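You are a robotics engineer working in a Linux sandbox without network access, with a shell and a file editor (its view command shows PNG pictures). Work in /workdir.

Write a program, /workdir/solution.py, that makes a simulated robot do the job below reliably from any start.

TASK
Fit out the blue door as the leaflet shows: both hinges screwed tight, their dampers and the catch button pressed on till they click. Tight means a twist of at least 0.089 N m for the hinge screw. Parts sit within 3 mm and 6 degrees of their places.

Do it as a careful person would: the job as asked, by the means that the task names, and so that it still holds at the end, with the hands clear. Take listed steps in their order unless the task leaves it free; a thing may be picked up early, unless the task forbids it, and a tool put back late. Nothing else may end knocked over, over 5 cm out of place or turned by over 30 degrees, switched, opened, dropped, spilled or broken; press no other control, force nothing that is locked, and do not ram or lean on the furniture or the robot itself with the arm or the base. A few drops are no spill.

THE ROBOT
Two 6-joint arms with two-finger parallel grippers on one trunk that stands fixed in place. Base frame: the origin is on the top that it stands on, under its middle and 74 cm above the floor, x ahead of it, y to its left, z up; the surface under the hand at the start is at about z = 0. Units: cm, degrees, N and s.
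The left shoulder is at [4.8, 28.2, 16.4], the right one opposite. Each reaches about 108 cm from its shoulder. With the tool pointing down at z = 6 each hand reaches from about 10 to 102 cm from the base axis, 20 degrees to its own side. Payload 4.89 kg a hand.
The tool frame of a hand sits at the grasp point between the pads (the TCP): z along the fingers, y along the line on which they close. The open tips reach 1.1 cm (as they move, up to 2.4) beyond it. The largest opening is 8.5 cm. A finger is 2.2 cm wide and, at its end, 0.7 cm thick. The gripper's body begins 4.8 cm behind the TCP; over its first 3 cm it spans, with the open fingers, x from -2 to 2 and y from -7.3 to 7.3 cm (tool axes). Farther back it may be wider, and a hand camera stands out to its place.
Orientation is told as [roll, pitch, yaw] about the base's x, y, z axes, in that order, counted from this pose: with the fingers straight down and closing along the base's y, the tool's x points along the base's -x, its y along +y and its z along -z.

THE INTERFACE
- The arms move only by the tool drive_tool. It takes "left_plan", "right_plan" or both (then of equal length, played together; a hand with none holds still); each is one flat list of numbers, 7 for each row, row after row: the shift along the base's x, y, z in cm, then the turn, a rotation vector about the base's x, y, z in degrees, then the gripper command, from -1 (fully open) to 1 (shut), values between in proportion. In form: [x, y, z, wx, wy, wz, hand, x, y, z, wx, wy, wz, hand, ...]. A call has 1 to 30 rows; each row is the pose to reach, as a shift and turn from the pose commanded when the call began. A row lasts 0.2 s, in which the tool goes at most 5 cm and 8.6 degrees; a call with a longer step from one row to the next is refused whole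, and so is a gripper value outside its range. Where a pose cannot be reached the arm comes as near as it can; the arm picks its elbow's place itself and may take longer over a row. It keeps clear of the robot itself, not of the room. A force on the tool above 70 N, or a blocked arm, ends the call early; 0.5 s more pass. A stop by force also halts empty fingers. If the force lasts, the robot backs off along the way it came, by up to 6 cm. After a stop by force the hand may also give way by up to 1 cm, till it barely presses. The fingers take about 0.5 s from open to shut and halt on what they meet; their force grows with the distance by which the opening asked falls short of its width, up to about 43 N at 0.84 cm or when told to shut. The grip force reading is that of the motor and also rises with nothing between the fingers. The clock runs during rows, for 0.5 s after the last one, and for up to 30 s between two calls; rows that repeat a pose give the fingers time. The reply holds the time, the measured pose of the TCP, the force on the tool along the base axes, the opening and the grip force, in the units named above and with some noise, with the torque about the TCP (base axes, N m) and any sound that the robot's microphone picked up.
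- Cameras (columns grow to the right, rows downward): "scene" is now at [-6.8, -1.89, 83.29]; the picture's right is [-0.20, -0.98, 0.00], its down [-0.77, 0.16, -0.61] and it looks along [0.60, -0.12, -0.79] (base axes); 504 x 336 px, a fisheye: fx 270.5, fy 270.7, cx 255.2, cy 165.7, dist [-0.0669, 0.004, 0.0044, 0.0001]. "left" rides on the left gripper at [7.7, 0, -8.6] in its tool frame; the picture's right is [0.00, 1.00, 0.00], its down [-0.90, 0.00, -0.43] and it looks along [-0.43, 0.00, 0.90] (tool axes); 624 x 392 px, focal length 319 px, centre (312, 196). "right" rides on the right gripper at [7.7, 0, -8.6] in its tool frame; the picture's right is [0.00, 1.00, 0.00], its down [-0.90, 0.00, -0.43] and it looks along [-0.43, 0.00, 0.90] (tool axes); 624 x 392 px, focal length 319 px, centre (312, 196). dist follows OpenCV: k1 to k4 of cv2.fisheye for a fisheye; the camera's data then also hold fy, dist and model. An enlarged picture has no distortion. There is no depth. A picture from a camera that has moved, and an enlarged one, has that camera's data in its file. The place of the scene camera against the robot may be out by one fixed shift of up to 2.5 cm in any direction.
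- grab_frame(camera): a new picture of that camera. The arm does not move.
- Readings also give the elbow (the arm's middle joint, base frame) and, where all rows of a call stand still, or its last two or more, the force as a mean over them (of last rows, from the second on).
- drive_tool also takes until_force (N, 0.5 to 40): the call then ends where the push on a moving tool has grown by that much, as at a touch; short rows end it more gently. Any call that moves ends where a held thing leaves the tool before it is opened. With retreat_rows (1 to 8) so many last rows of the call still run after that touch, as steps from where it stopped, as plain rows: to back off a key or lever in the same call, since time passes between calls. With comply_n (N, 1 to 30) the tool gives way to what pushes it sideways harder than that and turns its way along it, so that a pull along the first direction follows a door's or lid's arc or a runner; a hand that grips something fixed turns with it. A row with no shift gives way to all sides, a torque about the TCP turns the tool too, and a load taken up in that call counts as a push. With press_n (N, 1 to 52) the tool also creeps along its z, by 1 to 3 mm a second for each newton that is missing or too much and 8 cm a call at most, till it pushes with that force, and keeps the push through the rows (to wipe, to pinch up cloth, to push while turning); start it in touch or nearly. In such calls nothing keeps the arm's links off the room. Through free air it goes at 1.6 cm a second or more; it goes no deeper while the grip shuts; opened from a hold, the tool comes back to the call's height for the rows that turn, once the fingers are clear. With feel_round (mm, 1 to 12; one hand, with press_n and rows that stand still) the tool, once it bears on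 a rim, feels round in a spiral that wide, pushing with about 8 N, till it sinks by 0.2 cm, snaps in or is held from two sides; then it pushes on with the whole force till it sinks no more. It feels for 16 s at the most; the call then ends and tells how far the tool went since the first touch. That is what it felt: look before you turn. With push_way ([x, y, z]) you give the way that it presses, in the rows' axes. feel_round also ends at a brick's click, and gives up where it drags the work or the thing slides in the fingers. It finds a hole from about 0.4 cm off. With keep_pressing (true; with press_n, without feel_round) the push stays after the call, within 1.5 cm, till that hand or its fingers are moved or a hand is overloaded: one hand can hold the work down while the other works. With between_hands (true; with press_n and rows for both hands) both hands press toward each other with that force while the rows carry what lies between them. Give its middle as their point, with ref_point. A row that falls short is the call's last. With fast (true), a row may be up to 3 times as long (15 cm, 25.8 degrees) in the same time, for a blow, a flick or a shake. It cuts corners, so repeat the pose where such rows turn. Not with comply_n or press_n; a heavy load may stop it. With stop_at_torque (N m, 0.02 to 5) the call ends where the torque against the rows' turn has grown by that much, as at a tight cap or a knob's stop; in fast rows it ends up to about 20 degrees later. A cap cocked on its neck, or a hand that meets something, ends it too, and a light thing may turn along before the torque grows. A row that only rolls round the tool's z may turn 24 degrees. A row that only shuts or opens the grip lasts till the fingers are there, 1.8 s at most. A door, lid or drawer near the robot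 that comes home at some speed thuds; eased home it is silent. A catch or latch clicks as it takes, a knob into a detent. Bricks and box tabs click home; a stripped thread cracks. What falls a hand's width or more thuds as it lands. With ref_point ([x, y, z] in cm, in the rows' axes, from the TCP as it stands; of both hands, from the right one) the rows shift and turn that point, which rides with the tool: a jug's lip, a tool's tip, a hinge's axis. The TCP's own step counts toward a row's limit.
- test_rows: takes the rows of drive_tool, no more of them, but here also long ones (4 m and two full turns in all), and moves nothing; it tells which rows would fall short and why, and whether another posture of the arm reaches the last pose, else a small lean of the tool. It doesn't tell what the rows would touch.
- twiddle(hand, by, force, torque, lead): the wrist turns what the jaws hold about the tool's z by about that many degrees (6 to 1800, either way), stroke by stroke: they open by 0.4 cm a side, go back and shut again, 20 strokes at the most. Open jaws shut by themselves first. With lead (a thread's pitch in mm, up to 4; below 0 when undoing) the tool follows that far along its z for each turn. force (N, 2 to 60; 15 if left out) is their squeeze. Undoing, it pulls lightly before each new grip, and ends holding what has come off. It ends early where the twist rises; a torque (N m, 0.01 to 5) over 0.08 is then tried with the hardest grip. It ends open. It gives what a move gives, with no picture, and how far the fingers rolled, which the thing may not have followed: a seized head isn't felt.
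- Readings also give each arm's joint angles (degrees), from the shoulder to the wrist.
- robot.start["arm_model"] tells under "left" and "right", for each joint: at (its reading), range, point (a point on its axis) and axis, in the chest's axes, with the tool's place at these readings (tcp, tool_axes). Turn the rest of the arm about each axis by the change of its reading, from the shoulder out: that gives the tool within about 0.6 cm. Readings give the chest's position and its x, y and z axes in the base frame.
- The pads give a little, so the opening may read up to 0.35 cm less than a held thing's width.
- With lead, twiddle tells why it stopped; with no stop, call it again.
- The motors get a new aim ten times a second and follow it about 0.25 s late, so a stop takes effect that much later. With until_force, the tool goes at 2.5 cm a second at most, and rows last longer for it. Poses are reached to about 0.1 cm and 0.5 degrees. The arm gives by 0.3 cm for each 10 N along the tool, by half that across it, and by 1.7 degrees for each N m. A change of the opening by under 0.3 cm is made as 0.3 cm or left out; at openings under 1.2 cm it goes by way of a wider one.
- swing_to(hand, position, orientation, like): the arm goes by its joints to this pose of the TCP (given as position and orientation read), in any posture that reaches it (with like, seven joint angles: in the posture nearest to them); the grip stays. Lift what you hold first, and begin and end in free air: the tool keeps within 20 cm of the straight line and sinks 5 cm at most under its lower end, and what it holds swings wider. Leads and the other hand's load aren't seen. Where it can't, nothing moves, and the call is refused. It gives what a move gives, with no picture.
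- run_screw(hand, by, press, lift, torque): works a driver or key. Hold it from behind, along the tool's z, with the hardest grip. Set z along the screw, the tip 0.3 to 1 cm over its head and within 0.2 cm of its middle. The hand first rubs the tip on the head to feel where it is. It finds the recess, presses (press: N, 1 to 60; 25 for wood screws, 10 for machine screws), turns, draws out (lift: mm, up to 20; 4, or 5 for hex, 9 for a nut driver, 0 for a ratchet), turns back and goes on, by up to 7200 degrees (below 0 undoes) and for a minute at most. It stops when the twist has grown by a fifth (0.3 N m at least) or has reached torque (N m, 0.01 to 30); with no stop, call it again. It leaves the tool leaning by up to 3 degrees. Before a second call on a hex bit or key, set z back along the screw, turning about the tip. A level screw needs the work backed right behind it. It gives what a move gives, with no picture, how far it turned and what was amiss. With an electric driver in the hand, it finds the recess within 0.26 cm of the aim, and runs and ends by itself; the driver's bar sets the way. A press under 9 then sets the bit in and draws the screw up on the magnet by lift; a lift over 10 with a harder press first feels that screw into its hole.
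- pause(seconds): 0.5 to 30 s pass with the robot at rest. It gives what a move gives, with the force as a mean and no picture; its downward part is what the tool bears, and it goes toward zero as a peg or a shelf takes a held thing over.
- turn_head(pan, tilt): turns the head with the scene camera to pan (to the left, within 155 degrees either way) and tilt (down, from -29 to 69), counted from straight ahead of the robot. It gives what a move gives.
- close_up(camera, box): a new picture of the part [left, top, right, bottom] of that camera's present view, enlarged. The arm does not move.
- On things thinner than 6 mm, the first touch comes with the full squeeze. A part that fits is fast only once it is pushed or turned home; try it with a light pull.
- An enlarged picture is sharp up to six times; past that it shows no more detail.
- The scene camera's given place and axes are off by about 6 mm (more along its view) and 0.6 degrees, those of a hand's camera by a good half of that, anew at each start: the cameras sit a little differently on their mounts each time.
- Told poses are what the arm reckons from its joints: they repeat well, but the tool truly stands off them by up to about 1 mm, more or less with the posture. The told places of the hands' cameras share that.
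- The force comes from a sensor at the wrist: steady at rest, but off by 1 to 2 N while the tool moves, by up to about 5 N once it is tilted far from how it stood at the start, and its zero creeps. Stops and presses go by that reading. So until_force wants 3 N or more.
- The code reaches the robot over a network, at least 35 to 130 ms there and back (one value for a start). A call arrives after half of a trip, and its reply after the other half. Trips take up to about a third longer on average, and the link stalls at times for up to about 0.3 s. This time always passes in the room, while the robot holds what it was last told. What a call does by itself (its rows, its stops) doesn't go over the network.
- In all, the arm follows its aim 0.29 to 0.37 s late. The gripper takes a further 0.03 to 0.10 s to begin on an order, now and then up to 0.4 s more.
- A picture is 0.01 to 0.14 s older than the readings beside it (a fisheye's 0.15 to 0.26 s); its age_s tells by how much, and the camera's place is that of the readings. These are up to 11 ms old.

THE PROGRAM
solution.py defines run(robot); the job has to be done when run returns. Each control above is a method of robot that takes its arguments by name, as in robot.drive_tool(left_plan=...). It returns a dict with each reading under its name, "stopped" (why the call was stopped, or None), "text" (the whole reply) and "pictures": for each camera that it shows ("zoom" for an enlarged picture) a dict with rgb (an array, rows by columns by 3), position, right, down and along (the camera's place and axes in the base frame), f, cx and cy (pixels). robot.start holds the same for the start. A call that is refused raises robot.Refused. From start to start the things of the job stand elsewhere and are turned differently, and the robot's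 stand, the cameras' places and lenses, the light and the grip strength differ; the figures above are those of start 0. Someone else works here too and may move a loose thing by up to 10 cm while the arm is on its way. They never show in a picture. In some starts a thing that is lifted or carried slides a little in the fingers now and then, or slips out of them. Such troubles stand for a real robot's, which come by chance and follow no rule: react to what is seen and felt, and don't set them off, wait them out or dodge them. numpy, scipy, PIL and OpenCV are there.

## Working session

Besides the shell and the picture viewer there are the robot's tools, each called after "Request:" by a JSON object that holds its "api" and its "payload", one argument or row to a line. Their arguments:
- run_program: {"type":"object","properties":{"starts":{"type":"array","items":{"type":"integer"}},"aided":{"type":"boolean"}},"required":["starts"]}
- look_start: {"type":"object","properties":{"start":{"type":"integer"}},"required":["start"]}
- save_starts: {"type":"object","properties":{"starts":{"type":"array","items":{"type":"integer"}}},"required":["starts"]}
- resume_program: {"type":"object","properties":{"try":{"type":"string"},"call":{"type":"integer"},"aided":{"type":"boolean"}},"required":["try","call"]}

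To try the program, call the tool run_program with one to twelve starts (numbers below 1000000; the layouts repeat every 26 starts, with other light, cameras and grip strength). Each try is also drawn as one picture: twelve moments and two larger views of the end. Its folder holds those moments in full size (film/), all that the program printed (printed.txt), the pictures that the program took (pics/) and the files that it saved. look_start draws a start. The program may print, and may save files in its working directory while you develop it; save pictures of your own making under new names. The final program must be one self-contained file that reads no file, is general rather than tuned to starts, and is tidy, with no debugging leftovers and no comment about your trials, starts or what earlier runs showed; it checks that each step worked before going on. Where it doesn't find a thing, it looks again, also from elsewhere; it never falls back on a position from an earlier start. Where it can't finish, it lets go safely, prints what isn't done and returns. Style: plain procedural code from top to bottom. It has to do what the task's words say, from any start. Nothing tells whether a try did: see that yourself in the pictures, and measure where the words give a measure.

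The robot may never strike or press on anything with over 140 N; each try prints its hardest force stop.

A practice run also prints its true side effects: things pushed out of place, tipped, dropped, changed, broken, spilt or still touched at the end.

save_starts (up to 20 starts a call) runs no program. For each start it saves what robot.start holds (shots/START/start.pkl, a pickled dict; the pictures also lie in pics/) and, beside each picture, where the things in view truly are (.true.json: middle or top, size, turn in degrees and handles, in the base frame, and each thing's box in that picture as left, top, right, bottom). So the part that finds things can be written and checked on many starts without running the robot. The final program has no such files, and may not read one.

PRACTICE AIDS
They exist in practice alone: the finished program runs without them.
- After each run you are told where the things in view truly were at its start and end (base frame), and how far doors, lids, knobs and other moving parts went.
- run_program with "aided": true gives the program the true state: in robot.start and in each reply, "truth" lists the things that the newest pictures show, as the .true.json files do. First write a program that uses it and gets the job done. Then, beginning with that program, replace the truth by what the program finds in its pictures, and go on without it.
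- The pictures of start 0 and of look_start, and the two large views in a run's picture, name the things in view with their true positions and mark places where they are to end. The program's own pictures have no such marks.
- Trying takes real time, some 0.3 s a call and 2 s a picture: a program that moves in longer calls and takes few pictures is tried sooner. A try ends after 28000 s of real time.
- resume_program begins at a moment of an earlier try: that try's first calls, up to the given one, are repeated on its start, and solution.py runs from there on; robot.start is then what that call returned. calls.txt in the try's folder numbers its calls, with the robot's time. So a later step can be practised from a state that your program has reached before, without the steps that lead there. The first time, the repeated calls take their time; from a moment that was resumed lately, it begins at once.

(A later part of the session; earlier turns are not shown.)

Request:
{"api": "run_program", "payload": {
  "starts": [0],
  "aided": true
}}

```text
start 0: the program ran to its end; ended at 9 s after 11 calls; force stops 0; side effects: none; picture: runs/003_start0/film.png
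truly, at the start (base frame, cm): top-box door middle [36.0, 0.0, 0.9], turned -90.0 degrees; concealed hinge middle [38.5, 40.8, 1.7], turned -39.0 degrees; concealed hinge middle [31.6, 23.2, 1.9], turned -20.0 degrees; hinge screw middle [43.1, -17.2, 0.4], turned 114.0 degrees; hinge screw middle [53.5, -16.6, 0.4], turned 103.0 degrees; hinge screw middle [48.1, -40.2, 1.2], turned -12.0 degrees; soft-close damper middle [50.0, 33.4, 1.4], turned 24.0 degrees; soft-close damper middle [43.4, 26.8, 1.9], turned 38.0 degrees; hinge leaflet middle [63.6, 40.4, 13.3], turned -89.0 degrees; screw parts board middle [36.4, -33.7, 1.0], turned -79.0 degrees; hinge parts board middle [36.0, 29.5, 1.1], turned -90.0 degrees; stubby screwdriver middle [30.8, -36.3, 2.6], turned -79.0 degrees
truly, at the end (base frame, cm): top-box door middle [36.0, 0.0, 0.9], turned -90.0 degrees; concealed hinge middle [38.5, 40.8, 1.7], turned -39.0 degrees; concealed hinge middle [31.6, 23.2, 1.9], turned -20.0 degrees; hinge screw middle [38.1, -17.0, 0.4], turned 42.0 degrees; hinge screw middle [53.5, -16.6, 0.4], turned 103.0 degrees; soft-close damper middle [50.0, 33.4, 1.4], turned 24.0 degrees; soft-close damper middle [43.4, 26.8, 1.9], turned 38.0 degrees; catch button middle [40.3, -26.1, 1.9], turned 87.0 degrees; hinge parts board middle [36.0, 29.5, 1.1], turned -90.0 degrees; hinge leaflet middle [63.6, 40.4, 13.3], turned -89.0 degrees; screw parts board middle [36.4, -33.7, 1.0], turned -79.0 degrees; stubby screwdriver middle [30.8, -36.3, 2.6], turned -79.0 degrees
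e: 0.0
right_joint angles: [31.2, 11.0, 0.0, 94.5, 83.7, 77.3, 28.7]
right_elbow: [12.61, -37.2, 58.11]
right joints allow a turn about the tool's z of: [140.0, -200.0]
chest position: [0.0, -0.0, 16.39]
chest axes: [[1.0, 0.0001, 0.0], [-0.0001, 1.0, 0.0], [0.0, 0.0, 1.0]]
head pan, tilt: [-11.6, 52.1] []
door right {'position': array([32.51, -1.99, 33.14]), 'right': array([ 4.e-04,  1.e+00, -7.e-04]), 'down': array([ 1.0e+00, -4.0e-04,  6.7e-03]), 'along': array([ 6.7e-03, -7.0e-04, -1.0e+00]), 'f': 319.4, 'cx': 312.0, 'cy': 196.0, 'age_s': 0.043, 'rgb': (392, 624, 3)}
[{"name": "top-box door", "centre": [36.0, 0.0, 0.9], "size": [29.8, 24.0, 1.8], "yaw": -90.0, "tilt": 0, "foot_top_z": [0.0, 1.8]}, {"name": "concealed hinge", "centre": [38.5, 40.8, 1.7], "size": [7.1, 8.9, 2.8], "yaw": -39.0, "tilt": 27, "foot_top_z": [-1.6, 5.0]}, {"name": "concealed hinge", "centre": [31.6, 23.2, 1.9], "size": [7.1, 8.9, 2.8], "yaw": -20.0, "tilt": 18, "foot_top_z": [-1.0, 4.8]}, {"name": "hinge screw", "centre": [38.1, -17.0, 0.4], "size": [0.9, 0.9, 1.7], "yaw": 42.0, "tilt": 78, "foot_top_z": [-0.3, 1.0]}, {"name": "hinge screw", "centre": [43.1, -17.2, 0.4], "size": [0.9, 0.9, 1.7], "yaw": 114.0, "tilt": 78, "foot_top_z": [-0.3, 1.0]}, {"name": "hinge screw", "centre": [53.5, -16.6, 0.4], "size": [0.9, 0.9, 1.7], "yaw": 103.0, "tilt": 78, "foot_top_z": [-0.3, 1.0]}, {"name": "hinge screw", "centre": [48.1, -40.2, 1.2], "size": [0.9, 0.9, 1.7], "yaw": -12.0, "tilt": 79, "foot_top_z": [0.5, 2.0]}, {"name": "soft-close damper", "centre": [50.0, 33.4, 1.4], "size": [2.3, 3.9, 1.9], "yaw": 24.0, "tilt": 26, "foot_top_z": [0.0, 2.7]}, {"name": "soft-close damper", "centre": [43.4, 26.8, 1.9], "size": [2.3, 3.9, 1.9], "yaw": 38.0, "tilt": 0, "foot_top_z": [0.9, 2.8]}, {"name": "catch button",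 "centre": [40.3, -26.1, 1.9], "size": [2.0, 2.0, 1.9], "yaw": 87.0, "tilt": 0, "foot_top_z": [0.9, 2.8]}, {"name": "hinge parts board", "centre": [36.0, 29.5, 1.1], "size": [22.0, 27.0, 2.1], "yaw": -90.0, "tilt": 0, "foot_top_z": [0.0, 2.1]}, {"name": "hinge leaflet", "centre": [63.6, 40.4, 13.3], "size": [42.0, 19.3, 26.5], "yaw": -89.0, "tilt": 0, "foot_top_z": [0.0, 26.5]}, {"name": "screw parts board", "centre": [36.4, -33.7, 1.0], "size": [22.0, 27.0, 2.0], "yaw": -79.0, "tilt": 0, "foot_top_z": [0.0, 2.0]}, {"name": "stubby screwdriver", "centre": [30.8, -36.3, 2.6], "size": [9.5, 3.6, 3.3], "yaw": -79.0, "tilt": 0, "foot_top_z": [0.9, 4.2], "handles": [[30.3, -33.8, 2.5]]}]
```

```bash
cd /workdir; ls -R runs/003_start0; cat runs/003_start0/calls.txt; cut -c1-300 runs/003_start0/printed.txt | head -70
```

```text
runs/003_start0:
calls.txt
door.png
film
film.png
lboard.png
leaf1.png
leaf1a.png
leaf1b.png
leaf_scene.png
pics
printed.txt
rboard.png
solution.py

runs/003_start0/film:
00_0s.png
01_0s.png
02_0s.png
03_7s.png
04_7s.png
05_7s.png
06_7s.png
07_7s.png
08_7s.png
09_9s.png
10_9s.png
11_9s.png

runs/003_start0/pics:
000_left.json
000_left.png
000_right.json
000_right.png
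000_scene.json
000_scene.png
001_zoom.json
001_zoom.png
003_left.json
003_left.png
004_zoom.json
004_zoom.png
005_zoom.json
005_zoom.png
007_left.json
007_left.png
010_right.json
010_right.png
012_right.json
012_right.png
1 0.1 s close_up
2 2.1 s drive_tool
3 2.2 s grab_frame
4 2.3 s close_up
5 2.5 s close_up
6 4.4 s drive_tool
7 4.6 s grab_frame
8 6.5 s drive_tool
9 6.7 s grab_frame
10 8.9 s drive_tool
11 9.1 s grab_frame
['Refused', 'start']
[{"name": "top-box door", "centre": [36.0, 0.0, 0.9], "size": [29.8, 24.0, 1.8], "yaw": -90.0, "tilt": 0, "foot_top_z": [0.0, 1.8]}, {"name": "concealed hinge", "centre": [38.5, 40.8, 1.7], "size": [7.1, 8.9, 2.8], "yaw": -39.0, "tilt": 27, "foot_top_z": [-1.6, 5.0]}, {"name": "concealed hinge", "ce
leaf_scene zoom {'position': array([-6.8 , -1.89, 83.29]), 'right': array([-0.2012, -0.9795,  0.    ]), 'down': array([-0.7734,  0.1588, -0.6137]), 'along': array([ 0.6012, -0.1235, -0.7895]), 'f': 719.5, 'cx': 725.3, 'cy': 310.8, 'age_s': 0.221, 'rgb': (504, 504, 3)}
2.66 times; it has an f, cx and cy of its own
clock: 2.1
left_position: [43.93, 40.03, 29.96]
left_orientation: [-0.3, -15.1, 0.1]
left_contact_force: [-0.3, -0.5, -0.6]
left_torque: [0.07, -0.08, 0.02]
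left_width: 8.52
left_finger_force: 0.1
left_joint angles: [-21.7, -28.2, 0.0, 122.5, 108.3, 84.2, -20.9]
left_elbow: [-12.41, 33.91, 53.9]
right_position: [55.21, -29.68, 33.01]
right_orientation: [0.0, 0.0, 0.0]
right_contact_force: [0.1, 0.0, 0.0]
right_torque: [-0.01, 0.01, 0.01]
right_width: 8.52
right_finger_force: 0.1
right_joint angles: [-1.3, -0.3, 0.0, 92.8, 92.5, 90.0, -1.3]
right_elbow: [5.81, -41.31, 58.91]
left joints allow a turn about the tool's z of: [150.0, -190.0]
chest position: [0.0, -0.0, 16.39]
chest axes: [[1.0, 0.0001, 0.0], [-0.0001, 1.0, 0.0], [0.0, 0.0, 1.0]]
head pan, tilt: [-11.6, 52.1] []
leaf1 left {'position': array([34.36, 39.99, 36.3 ]), 'right': array([ 1.e-04,  1.e+00, -4.e-03]), 'down': array([0.7609, 0.0026, 0.6488]), 'along': array([ 0.6488, -0.0032, -0.7609]), 'f': 319.4, 'cx': 312.0, 'cy': 196.0, 'age_s': 0.051, 'rgb': (392, 624, 3)}
leaf1a zoom {'position': array([34.37, 39.98, 36.31]), 'right': array([-0.    ,  1.    , -0.0033]), 'down': array([0.7615, 0.0022, 0.6481]), 'along': array([ 0.6481, -0.0026, -0.7615]), 'f': 626.0, 'cx': 502.1, 'cy': 266.6, 'age_s': 0.035, 'rgb': (392, 624, 3)}
leaf1b zoom {'position': array([34.38, 39.97, 36.31]), 'right': array([-0.    ,  1.    , -0.0031]), 'down': array([0.7617, 0.002 , 0.6478]), 'along': array([ 0.6478, -0.0024, -0.7617]), 'f': 626.0, 'cx': 110.1, 'cy': 266.6, 'age_s': 0.042, 'rgb': (392, 624, 3)}
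clock: 4.4
left_position: [34.02, 29.99, 18.04]
left_orientation: [0.3, 24.9, 0.1]
left_contact_force: [-0.6, 0.7, -0.5]
left_torque: [-0.09, -0.04, 0.03]
left_width: 8.52
left_finger_force: 0.1
left_joint angles: [-1.9, -10.7, 0.0, 121.6, 86.0, 91.1, -1.6]
left_elbow: [-1.91, 41.0, 58.21]
right_position: [55.21, -29.69, 33.01]
right_orientation: [0.0, 0.0, 0.0]
right_contact_force: [0.0, -0.1, -0.1]
right_torque: [0.0, 0.01, 0.0]
right_width: 8.52
right_finger_force: 0.1
right_joint angles: [-1.3, -0.3, 0.0, 92.8, 92.5, 90.0, -1.2]
right_elbow: [5.81, -41.31, 58.91]
left joints allow a turn about the tool's z of: [170.0, -170.0]
chest position: [0.0, -0.0, 16.39]
chest axes: [[1.0, -0.0001, 0.0], [0.0001, 1.0, 0.0], [0.0, 0.0, 1.0]]
head pan, tilt: [-11.6, 52.1] []
lboard left {'position': array([30.76, 29.92, 29.07]), 'right': array([0.0018, 1.    , 0.0047]), 'down': array([ 1.    , -0.0018,  0.008 ]), 'along': array([ 0.008 ,  0.0047, -0.9999]), 'f': 319.4, 'cx': 312.0, 'cy': 196.0, 'age_s': 0.038, 'rgb': (392, 624, 3)}
clock: 6.5
left_position: [34.04, 30.0, 18.06]
left_orientation: [0.2, 24.9, 0.1]
left_contact_force: [-0.6, 0.7, -0.9]
left_torque: [-0.09, -0.02, 0.03]
left_width: 8.52
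left_finger_force: 0.1
left_joint angles: [-2.0, -10.8, 0.0, 121.6, 86.0, 91.0, -1.8]
left_elbow: [-1.91, 41.0, 58.21]
right_position: [37.96, -27.98, 22.01]
right_orientation: [0.1, 25.0, 0.0]
right_contact_force: [0.5, -0.9, 0.5]
right_torque: [0.11, 0.02, -0.05]
right_width: 8.52
right_finger_force: 0.0
right_joint angles: [0.8, -6.0, 0.0, 111.5, 80.5, 89.6, 0.7]
right_elbow: [1.5, -41.39, 58.69]
right joints allow a turn about the tool's z of: [170.0, -170.0]
chest position: [0.0, -0.0, 16.39]
chest axes: [[1.0, 0.0, 0.0], [0.0, 1.0, 0.0], [0.0, 0.0, 1.0]]
```

View /workdir/runs/003_start0/film.png

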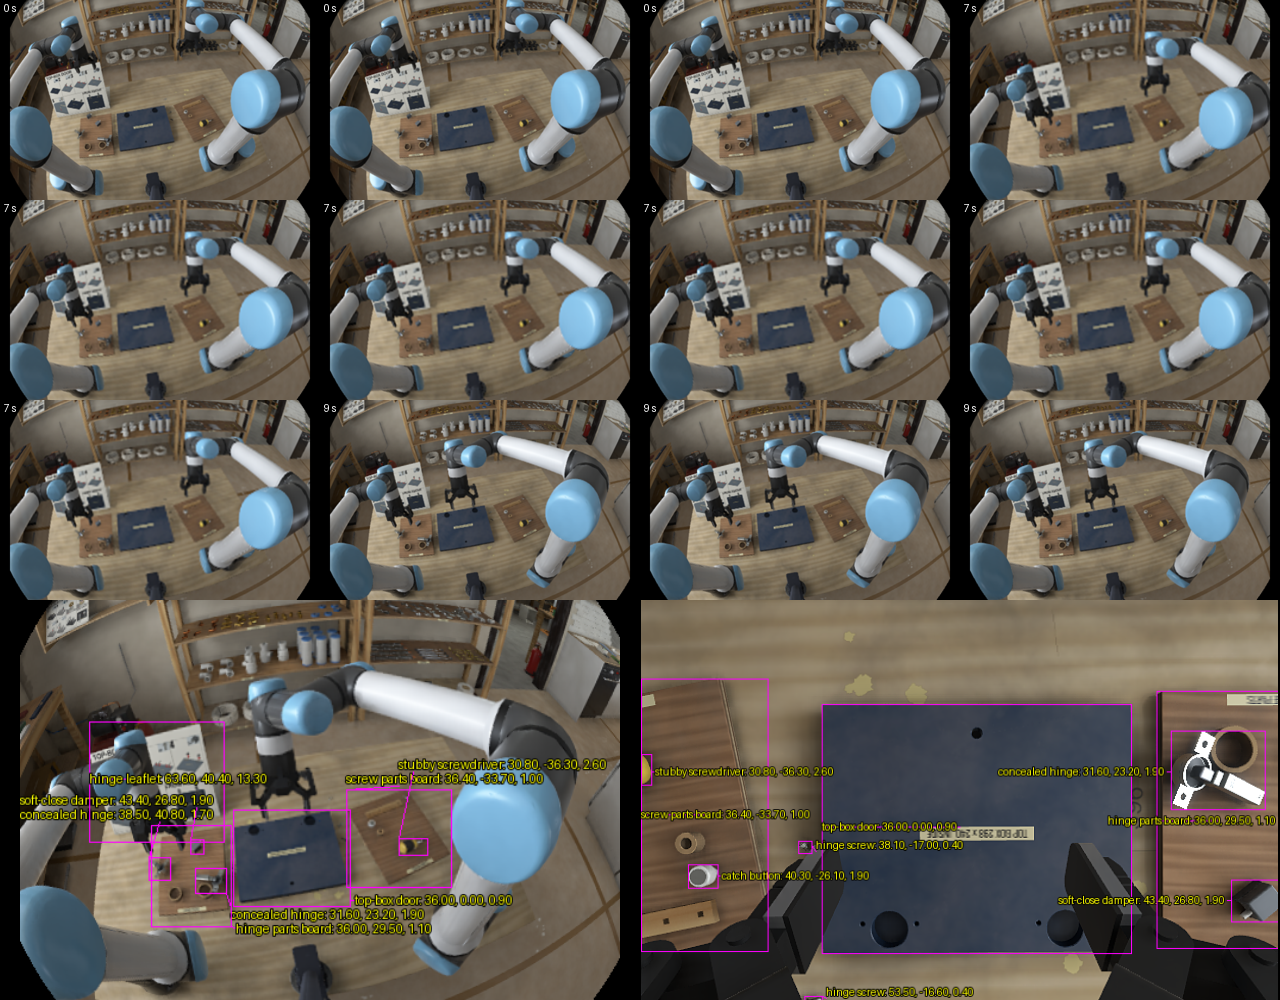

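```bash
cd /workdir/runs/003_start0; python3 -c "
import cv2,numpy as np
a=[cv2.imread(f+'.png') for f in ['leaf1','leaf1a','leaf1b','lboard','rboard','door']]
a=[x[::-1,::-1] for x in a]
cv2.imwrite('/tmp/a.png',np.vstack([np.hstack(a[i:i+2]) for i in (0,2,4)]))
"
```

```text
(no output)
```

View /tmp/a.png

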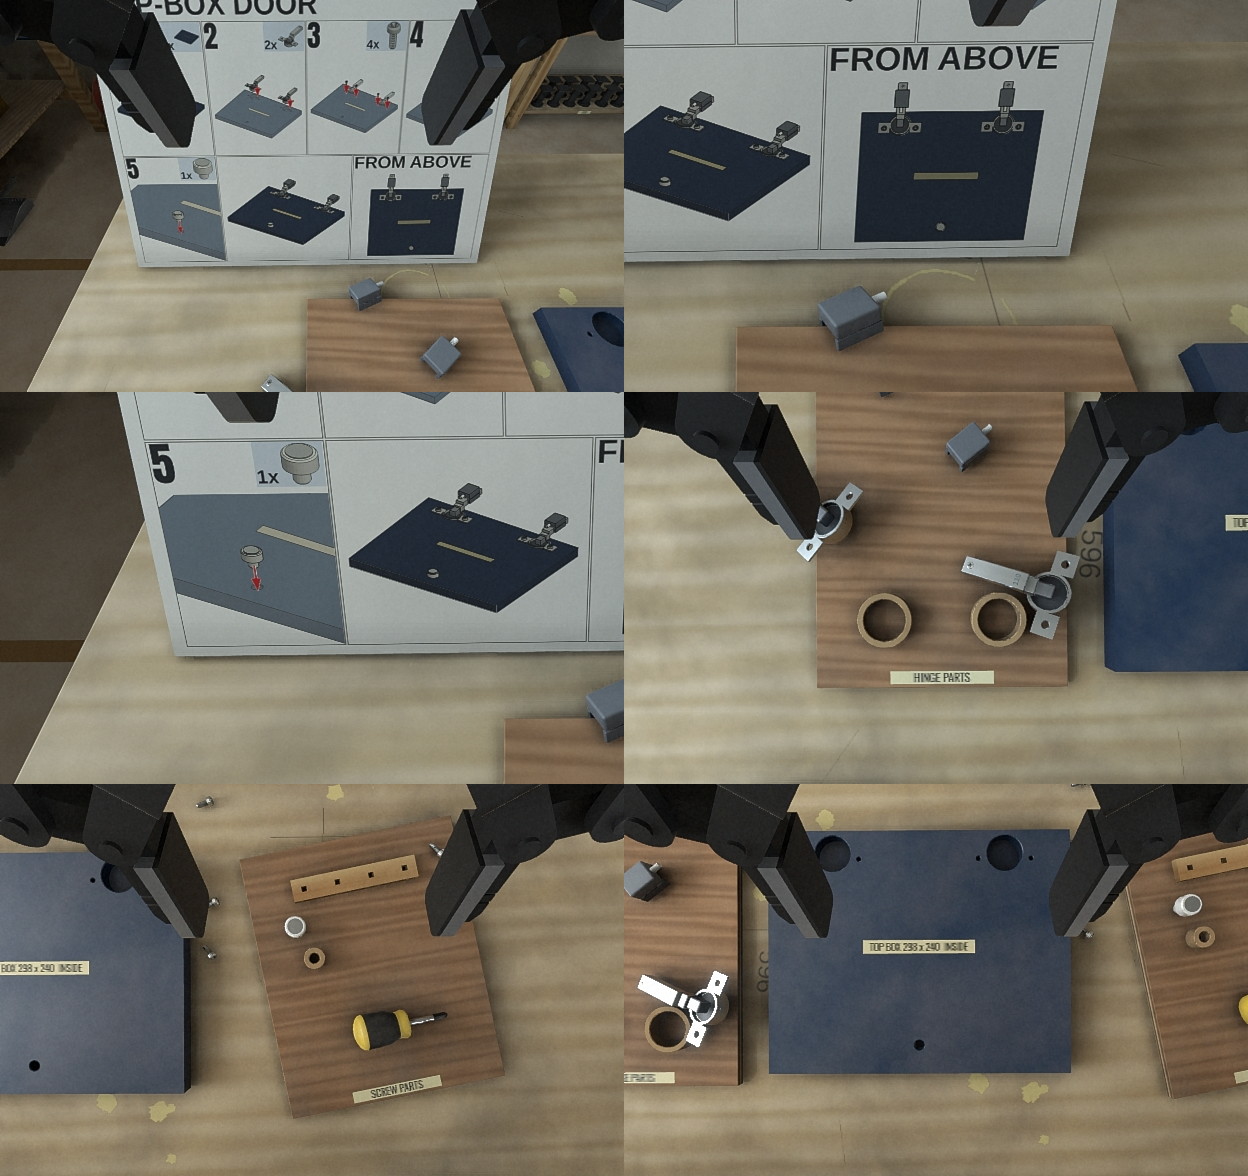

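View /workdir/runs/003_start0/leaf_scene.png

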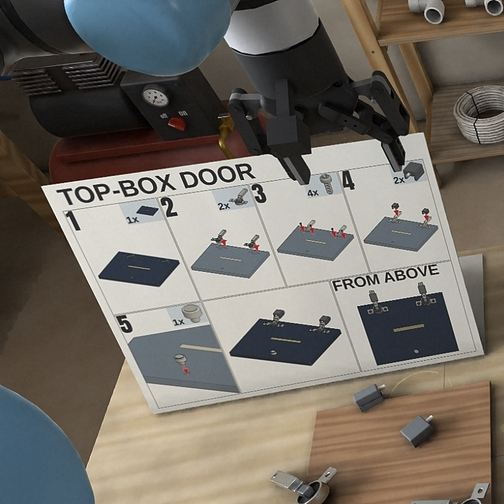

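```bash
mkdir -p /workdir/dev; cd /workdir; cat > dev/lib0.py <<'EOF'
import numpy as np, cv2, json, pickle, time
from scipy.spatial.transform import Rotation as Rot
R0=np.diag([-1.,1.,-1.])
def rpy2R(o): return Rot.from_euler('xyz',o,degrees=True).as_matrix()@R0
def unit(v): v=np.array(v,float); return v/np.linalg.norm(v)
S={}
CAMP=np.array([7.7,0,-8.6]); CAMR=np.array([[0,1,0],[-0.9034,0,-0.4288],[-0.4288,0,0.9034]]).T
def init(robot):
    S['robot']=robot; S['r']=robot.start
    for h in ('left','right'):
        S[h]=(np.array(robot.start[h+'_position']),rpy2R(robot.start[h+'_orientation'])); S[h+'g']=-1
def goR(h,p,Rb,g=None,**kw):
    if g is None: g=S[h+'g']
    S[h+'g']=g
    p0,Ra=S[h]
    d=np.array(p)-p0; w=Rot.from_matrix(Rb@Ra.T).as_rotvec(degrees=True)
    n=int(max(np.linalg.norm(d)/4,np.linalg.norm(w)/7.5))+1
    rows=[]
    for i in range(1,n+1): rows+=list(d*i/n)+list(w*i/n)+[g]
    r=S['robot'].drive_tool(**{h+'_plan':[float(x) for x in rows]},**kw); S['r']=r
    S[h]=(np.array(p,float),Rb)
    if r['stopped'] or kw or np.linalg.norm(np.array(r[h+'_position'])-p)>0.3:
        print('STOP',r['stopped'],p,r[h+'_position'],r['text'][:300]); S[h]=(np.array(r[h+'_position']),rpy2R(r[h+'_orientation']))
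    return r
def go(h,p,o,g=None,**kw): return goR(h,p,rpy2R(o),g,**kw)
def proj(pic,P):
    d=np.array(P,float)-pic['position']
    z=d@pic['along']
    return np.stack([pic['cx']+pic['f']*(d@pic['right'])/z,pic['cy']+pic['f']*(d@pic['down'])/z],-1)
def campic(h):
    p,R=S[h]; A=R@CAMR
    return dict(position=p+R@CAMP,right=A[:,0],down=A[:,1],along=A[:,2],f=S['robot'].start['pictures'][h]['f'],cx=312,cy=196)
def shot(h,name,box=None):
    robot=S['robot']
    r=robot.grab_frame(camera=h) if box is None else robot.close_up(camera=h,box=[int(b) for b in box])
    for k,p in r['pictures'].items():
        cv2.imwrite(name+'.png',p['rgb'][...,::-1])
        pickle.dump(dict(pic=p,truth=r.get('truth'),pos=r.get(h+'_position'),ori=r.get(h+'_orientation')),open(name+'.pkl','wb'))
    return p
def zoom(h,name,P,half):
    c=campic(h); u,v=proj(c,P); z=(np.array(P)-c['position'])@c['along']
    hh=c['f']*half/z; hw=hh*624/392
    return shot(h,name,[max(0,u-hw),max(0,v-hh),min(624,u+hw),min(392,v+hh)])
def aim(h,P,dist,o,off=-0.15):
    R=rpy2R(o); A=R@CAMR
    cam=np.array(P)-unit(A[:,2]+off*A[:,1])*dist
    return goR(h,cam-R@CAMP,R)
EOF
cat > dev/e1.py <<'EOF'
def run(robot):
    init(robot)
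    go('left',[42,40,33],[0,-15,0])
    aim('left',[62,32,17],28,[0,-30,0])
    shot('left','leaf1')
    zoom('left','leaf4',[65,26,17],5)
    zoom('left','leaf3',[65,35.5,17],5)
    zoom('left','leaf2',[65,45,17],5)
    zoom('left','leaf6',[59,40,6],5)
    zoom('left','leaf7',[59,28,6],5)
    go('left',[36,28,22],[0,0,0])
    H=[31.6,23.2,1.9]
    for i,o in enumerate([[0,17,0],[0,-25,0],[0,-25,70],[0,-25,-90],[35,10,0],[-35,10,0]]):
        aim('left',H,22,o); zoom('left',f'hinge{i}',H,4.5)
        go('left',[36,28,22],[0,0,0])
    D=[43.4,26.8,1.9]
    for i,o in enumerate([[0,17,0],[0,-30,0],[0,-30,40],[0,-30,-50]]):
        aim('left',D,22,o); zoom('left',f'damper{i}',D,2.5)
        go('left',[36,28,22],[0,0,0])
    go('left',[36,35,30],[0,0,0])
    go('right',[36,-28,22],[0,0,0])
    for nm,P,hf in (('screw',[43.1,-17.2,0.4],1.3),('button',[40.3,-26.1,1.9],2),('driver',[30.8,-36.3,2.6],3.5),('cup',[45.6,-8.4,1.8],3),('bhole',[27,0,1.8],1.5)):
        for i,o in enumerate([[0,17,0],[0,-25,0],[0,-25,80]]):
            aim('right',P,19,o); zoom('right',f'{nm}{i}',P,hf)
            go('right',[36,-22,22],[0,0,0])
EOF
cat dev/lib0.py dev/e1.py > solution.py
```

```text
(no output)
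```

Request:
{"api": "run_program", "payload": {
  "starts": [0],
  "aided": true
}}

```text
start 0: the program ran to its end; ended at 123 s after 86 calls; force stops 0; side effects: none; picture: runs/004_start0/film.png
truly, at the start (base frame, cm): top-box door middle [36.0, 0.0, 0.9], turned -90.0 degrees; concealed hinge middle [38.5, 40.8, 1.7], turned -39.0 degrees; concealed hinge middle [31.6, 23.2, 1.9], turned -20.0 degrees; hinge screw middle [43.1, -17.2, 0.4], turned 114.0 degrees; hinge screw middle [53.5, -16.6, 0.4], turned 103.0 degrees; hinge screw middle [48.1, -40.2, 1.2], turned -12.0 degrees; soft-close damper middle [50.0, 33.4, 1.4], turned 24.0 degrees; soft-close damper middle [43.4, 26.8, 1.9], turned 38.0 degrees; hinge leaflet middle [63.6, 40.4, 13.3], turned -89.0 degrees; screw parts board middle [36.4, -33.7, 1.0], turned -79.0 degrees; hinge parts board middle [36.0, 29.5, 1.1], turned -90.0 degrees; stubby screwdriver middle [30.8, -36.3, 2.6], turned -79.0 degrees
truly, at the end (base frame, cm): top-box door middle [36.0, 0.0, 0.9], turned -90.0 degrees; concealed hinge middle [38.5, 40.8, 1.7], turned -39.0 degrees; concealed hinge middle [31.6, 23.2, 1.9], turned -20.0 degrees; hinge screw middle [38.1, -17.0, 0.4], turned 42.0 degrees; hinge screw middle [43.1, -17.2, 0.4], turned 114.0 degrees; hinge screw middle [53.5, -16.6, 0.4], turned 103.0 degrees; hinge screw middle [48.1, -40.2, 1.2], turned -12.0 degrees; soft-close damper middle [50.0, 33.4, 1.4], turned 24.0 degrees; soft-close damper middle [43.4, 26.8, 1.9], turned 38.0 degrees; catch button middle [40.3, -26.1, 1.9], turned 87.0 degrees; stubby screwdriver middle [30.8, -36.3, 2.6], turned -79.0 degrees; screw parts board middle [36.4, -33.7, 1.0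], turned -79.0 degrees; hinge parts board middle [36.0, 29.5, 1.1], turned -90.0 degrees; hinge leaflet middle [63.6, 40.4, 13.3], turned -89.0 degrees
STOP None [ 28.73398394 -36.3         12.21054421] [30.26, -33.35, 14.19] clock: 85.8
left_position: [35.98, 35.0, 30.02]
left_orientation: [0.1, 0.1, -0.1]
left_contact_force: [-1.0, -0.4, -1.1]
left_torque: [0.04, -0.17, -0.02]
left_width: 8.52
left_finger_force: 0.1
left_joint angles: [-12.6, -30.3, 0.0, 118.7, 88.3, 90.1, -12.6]
left_elbow: [-14.81, 36.71, 53.08]
righ
STOP None [ 30.44124008 -38.33462864  12.21054421] [31.07, -36.46, 13.38] clock: 90.5
left_position: [35.98, 35.01, 30.02]
left_orientation: [0.1, 0.0, 0.0]
left_contact_force: [-1.0, -0.7, -1.1]
left_torque: [0.09, -0.16, -0.02]
left_width: 8.52
left_finger_force: 0.0
left_joint angles: [-12.6, -30.3, 0.0, 118.7, 88.3, 90.1, -12.6]
left_elbow: [-14.8, 36.59, 53.11]
right
```

```bash
cd /workdir; cat > dev/mont.py <<'EOF'
import sys,cv2,numpy as np
# usage: mont.py out cols files...  (flips pictures so that +x is up unless NOFLIP)
import os
out=sys.argv[1]; cols=int(sys.argv[2]); fs=sys.argv[3:]
sc=float(os.environ.get('SC',1))
a=[]
for f in fs:
    x=cv2.imread(f if f.endswith('.png') or f.endswith('.jpg') else f+'.png')
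    if x is None: print('missing',f); continue
    if not os.environ.get('NOFLIP'): x=x[::-1,::-1]
    x=cv2.resize(np.ascontiguousarray(x),(int(624*sc),int(392*sc)),interpolation=cv2.INTER_AREA)
    cv2.putText(x,os.path.basename(f),(4,14),0,0.45,(0,255,255),1)
    a.append(x)
while len(a)%cols: a.append(a[0]*0)
cv2.imwrite(out,np.vstack([np.hstack(a[i:i+cols]) for i in range(0,len(a),cols)]))
EOF
cd runs/004_start0; python3 ../../dev/mont.py /tmp/a.png 2 leaf1 leaf2 leaf3 leaf4 leaf6 leaf7;  python3 ../../dev/mont.py /tmp/b.png 2 hinge{0..5}; python3 ../../dev/mont.py /tmp/c.png 2 damper{0..3} button{0,1};python3 ../../dev/mont.py /tmp/d.png 2 screw{0..2} driver{0..2}; python3 ../../dev/mont.py /tmp/e.png 2 cup{0..2} bhole{0..2}
```

```text
(no output)
```

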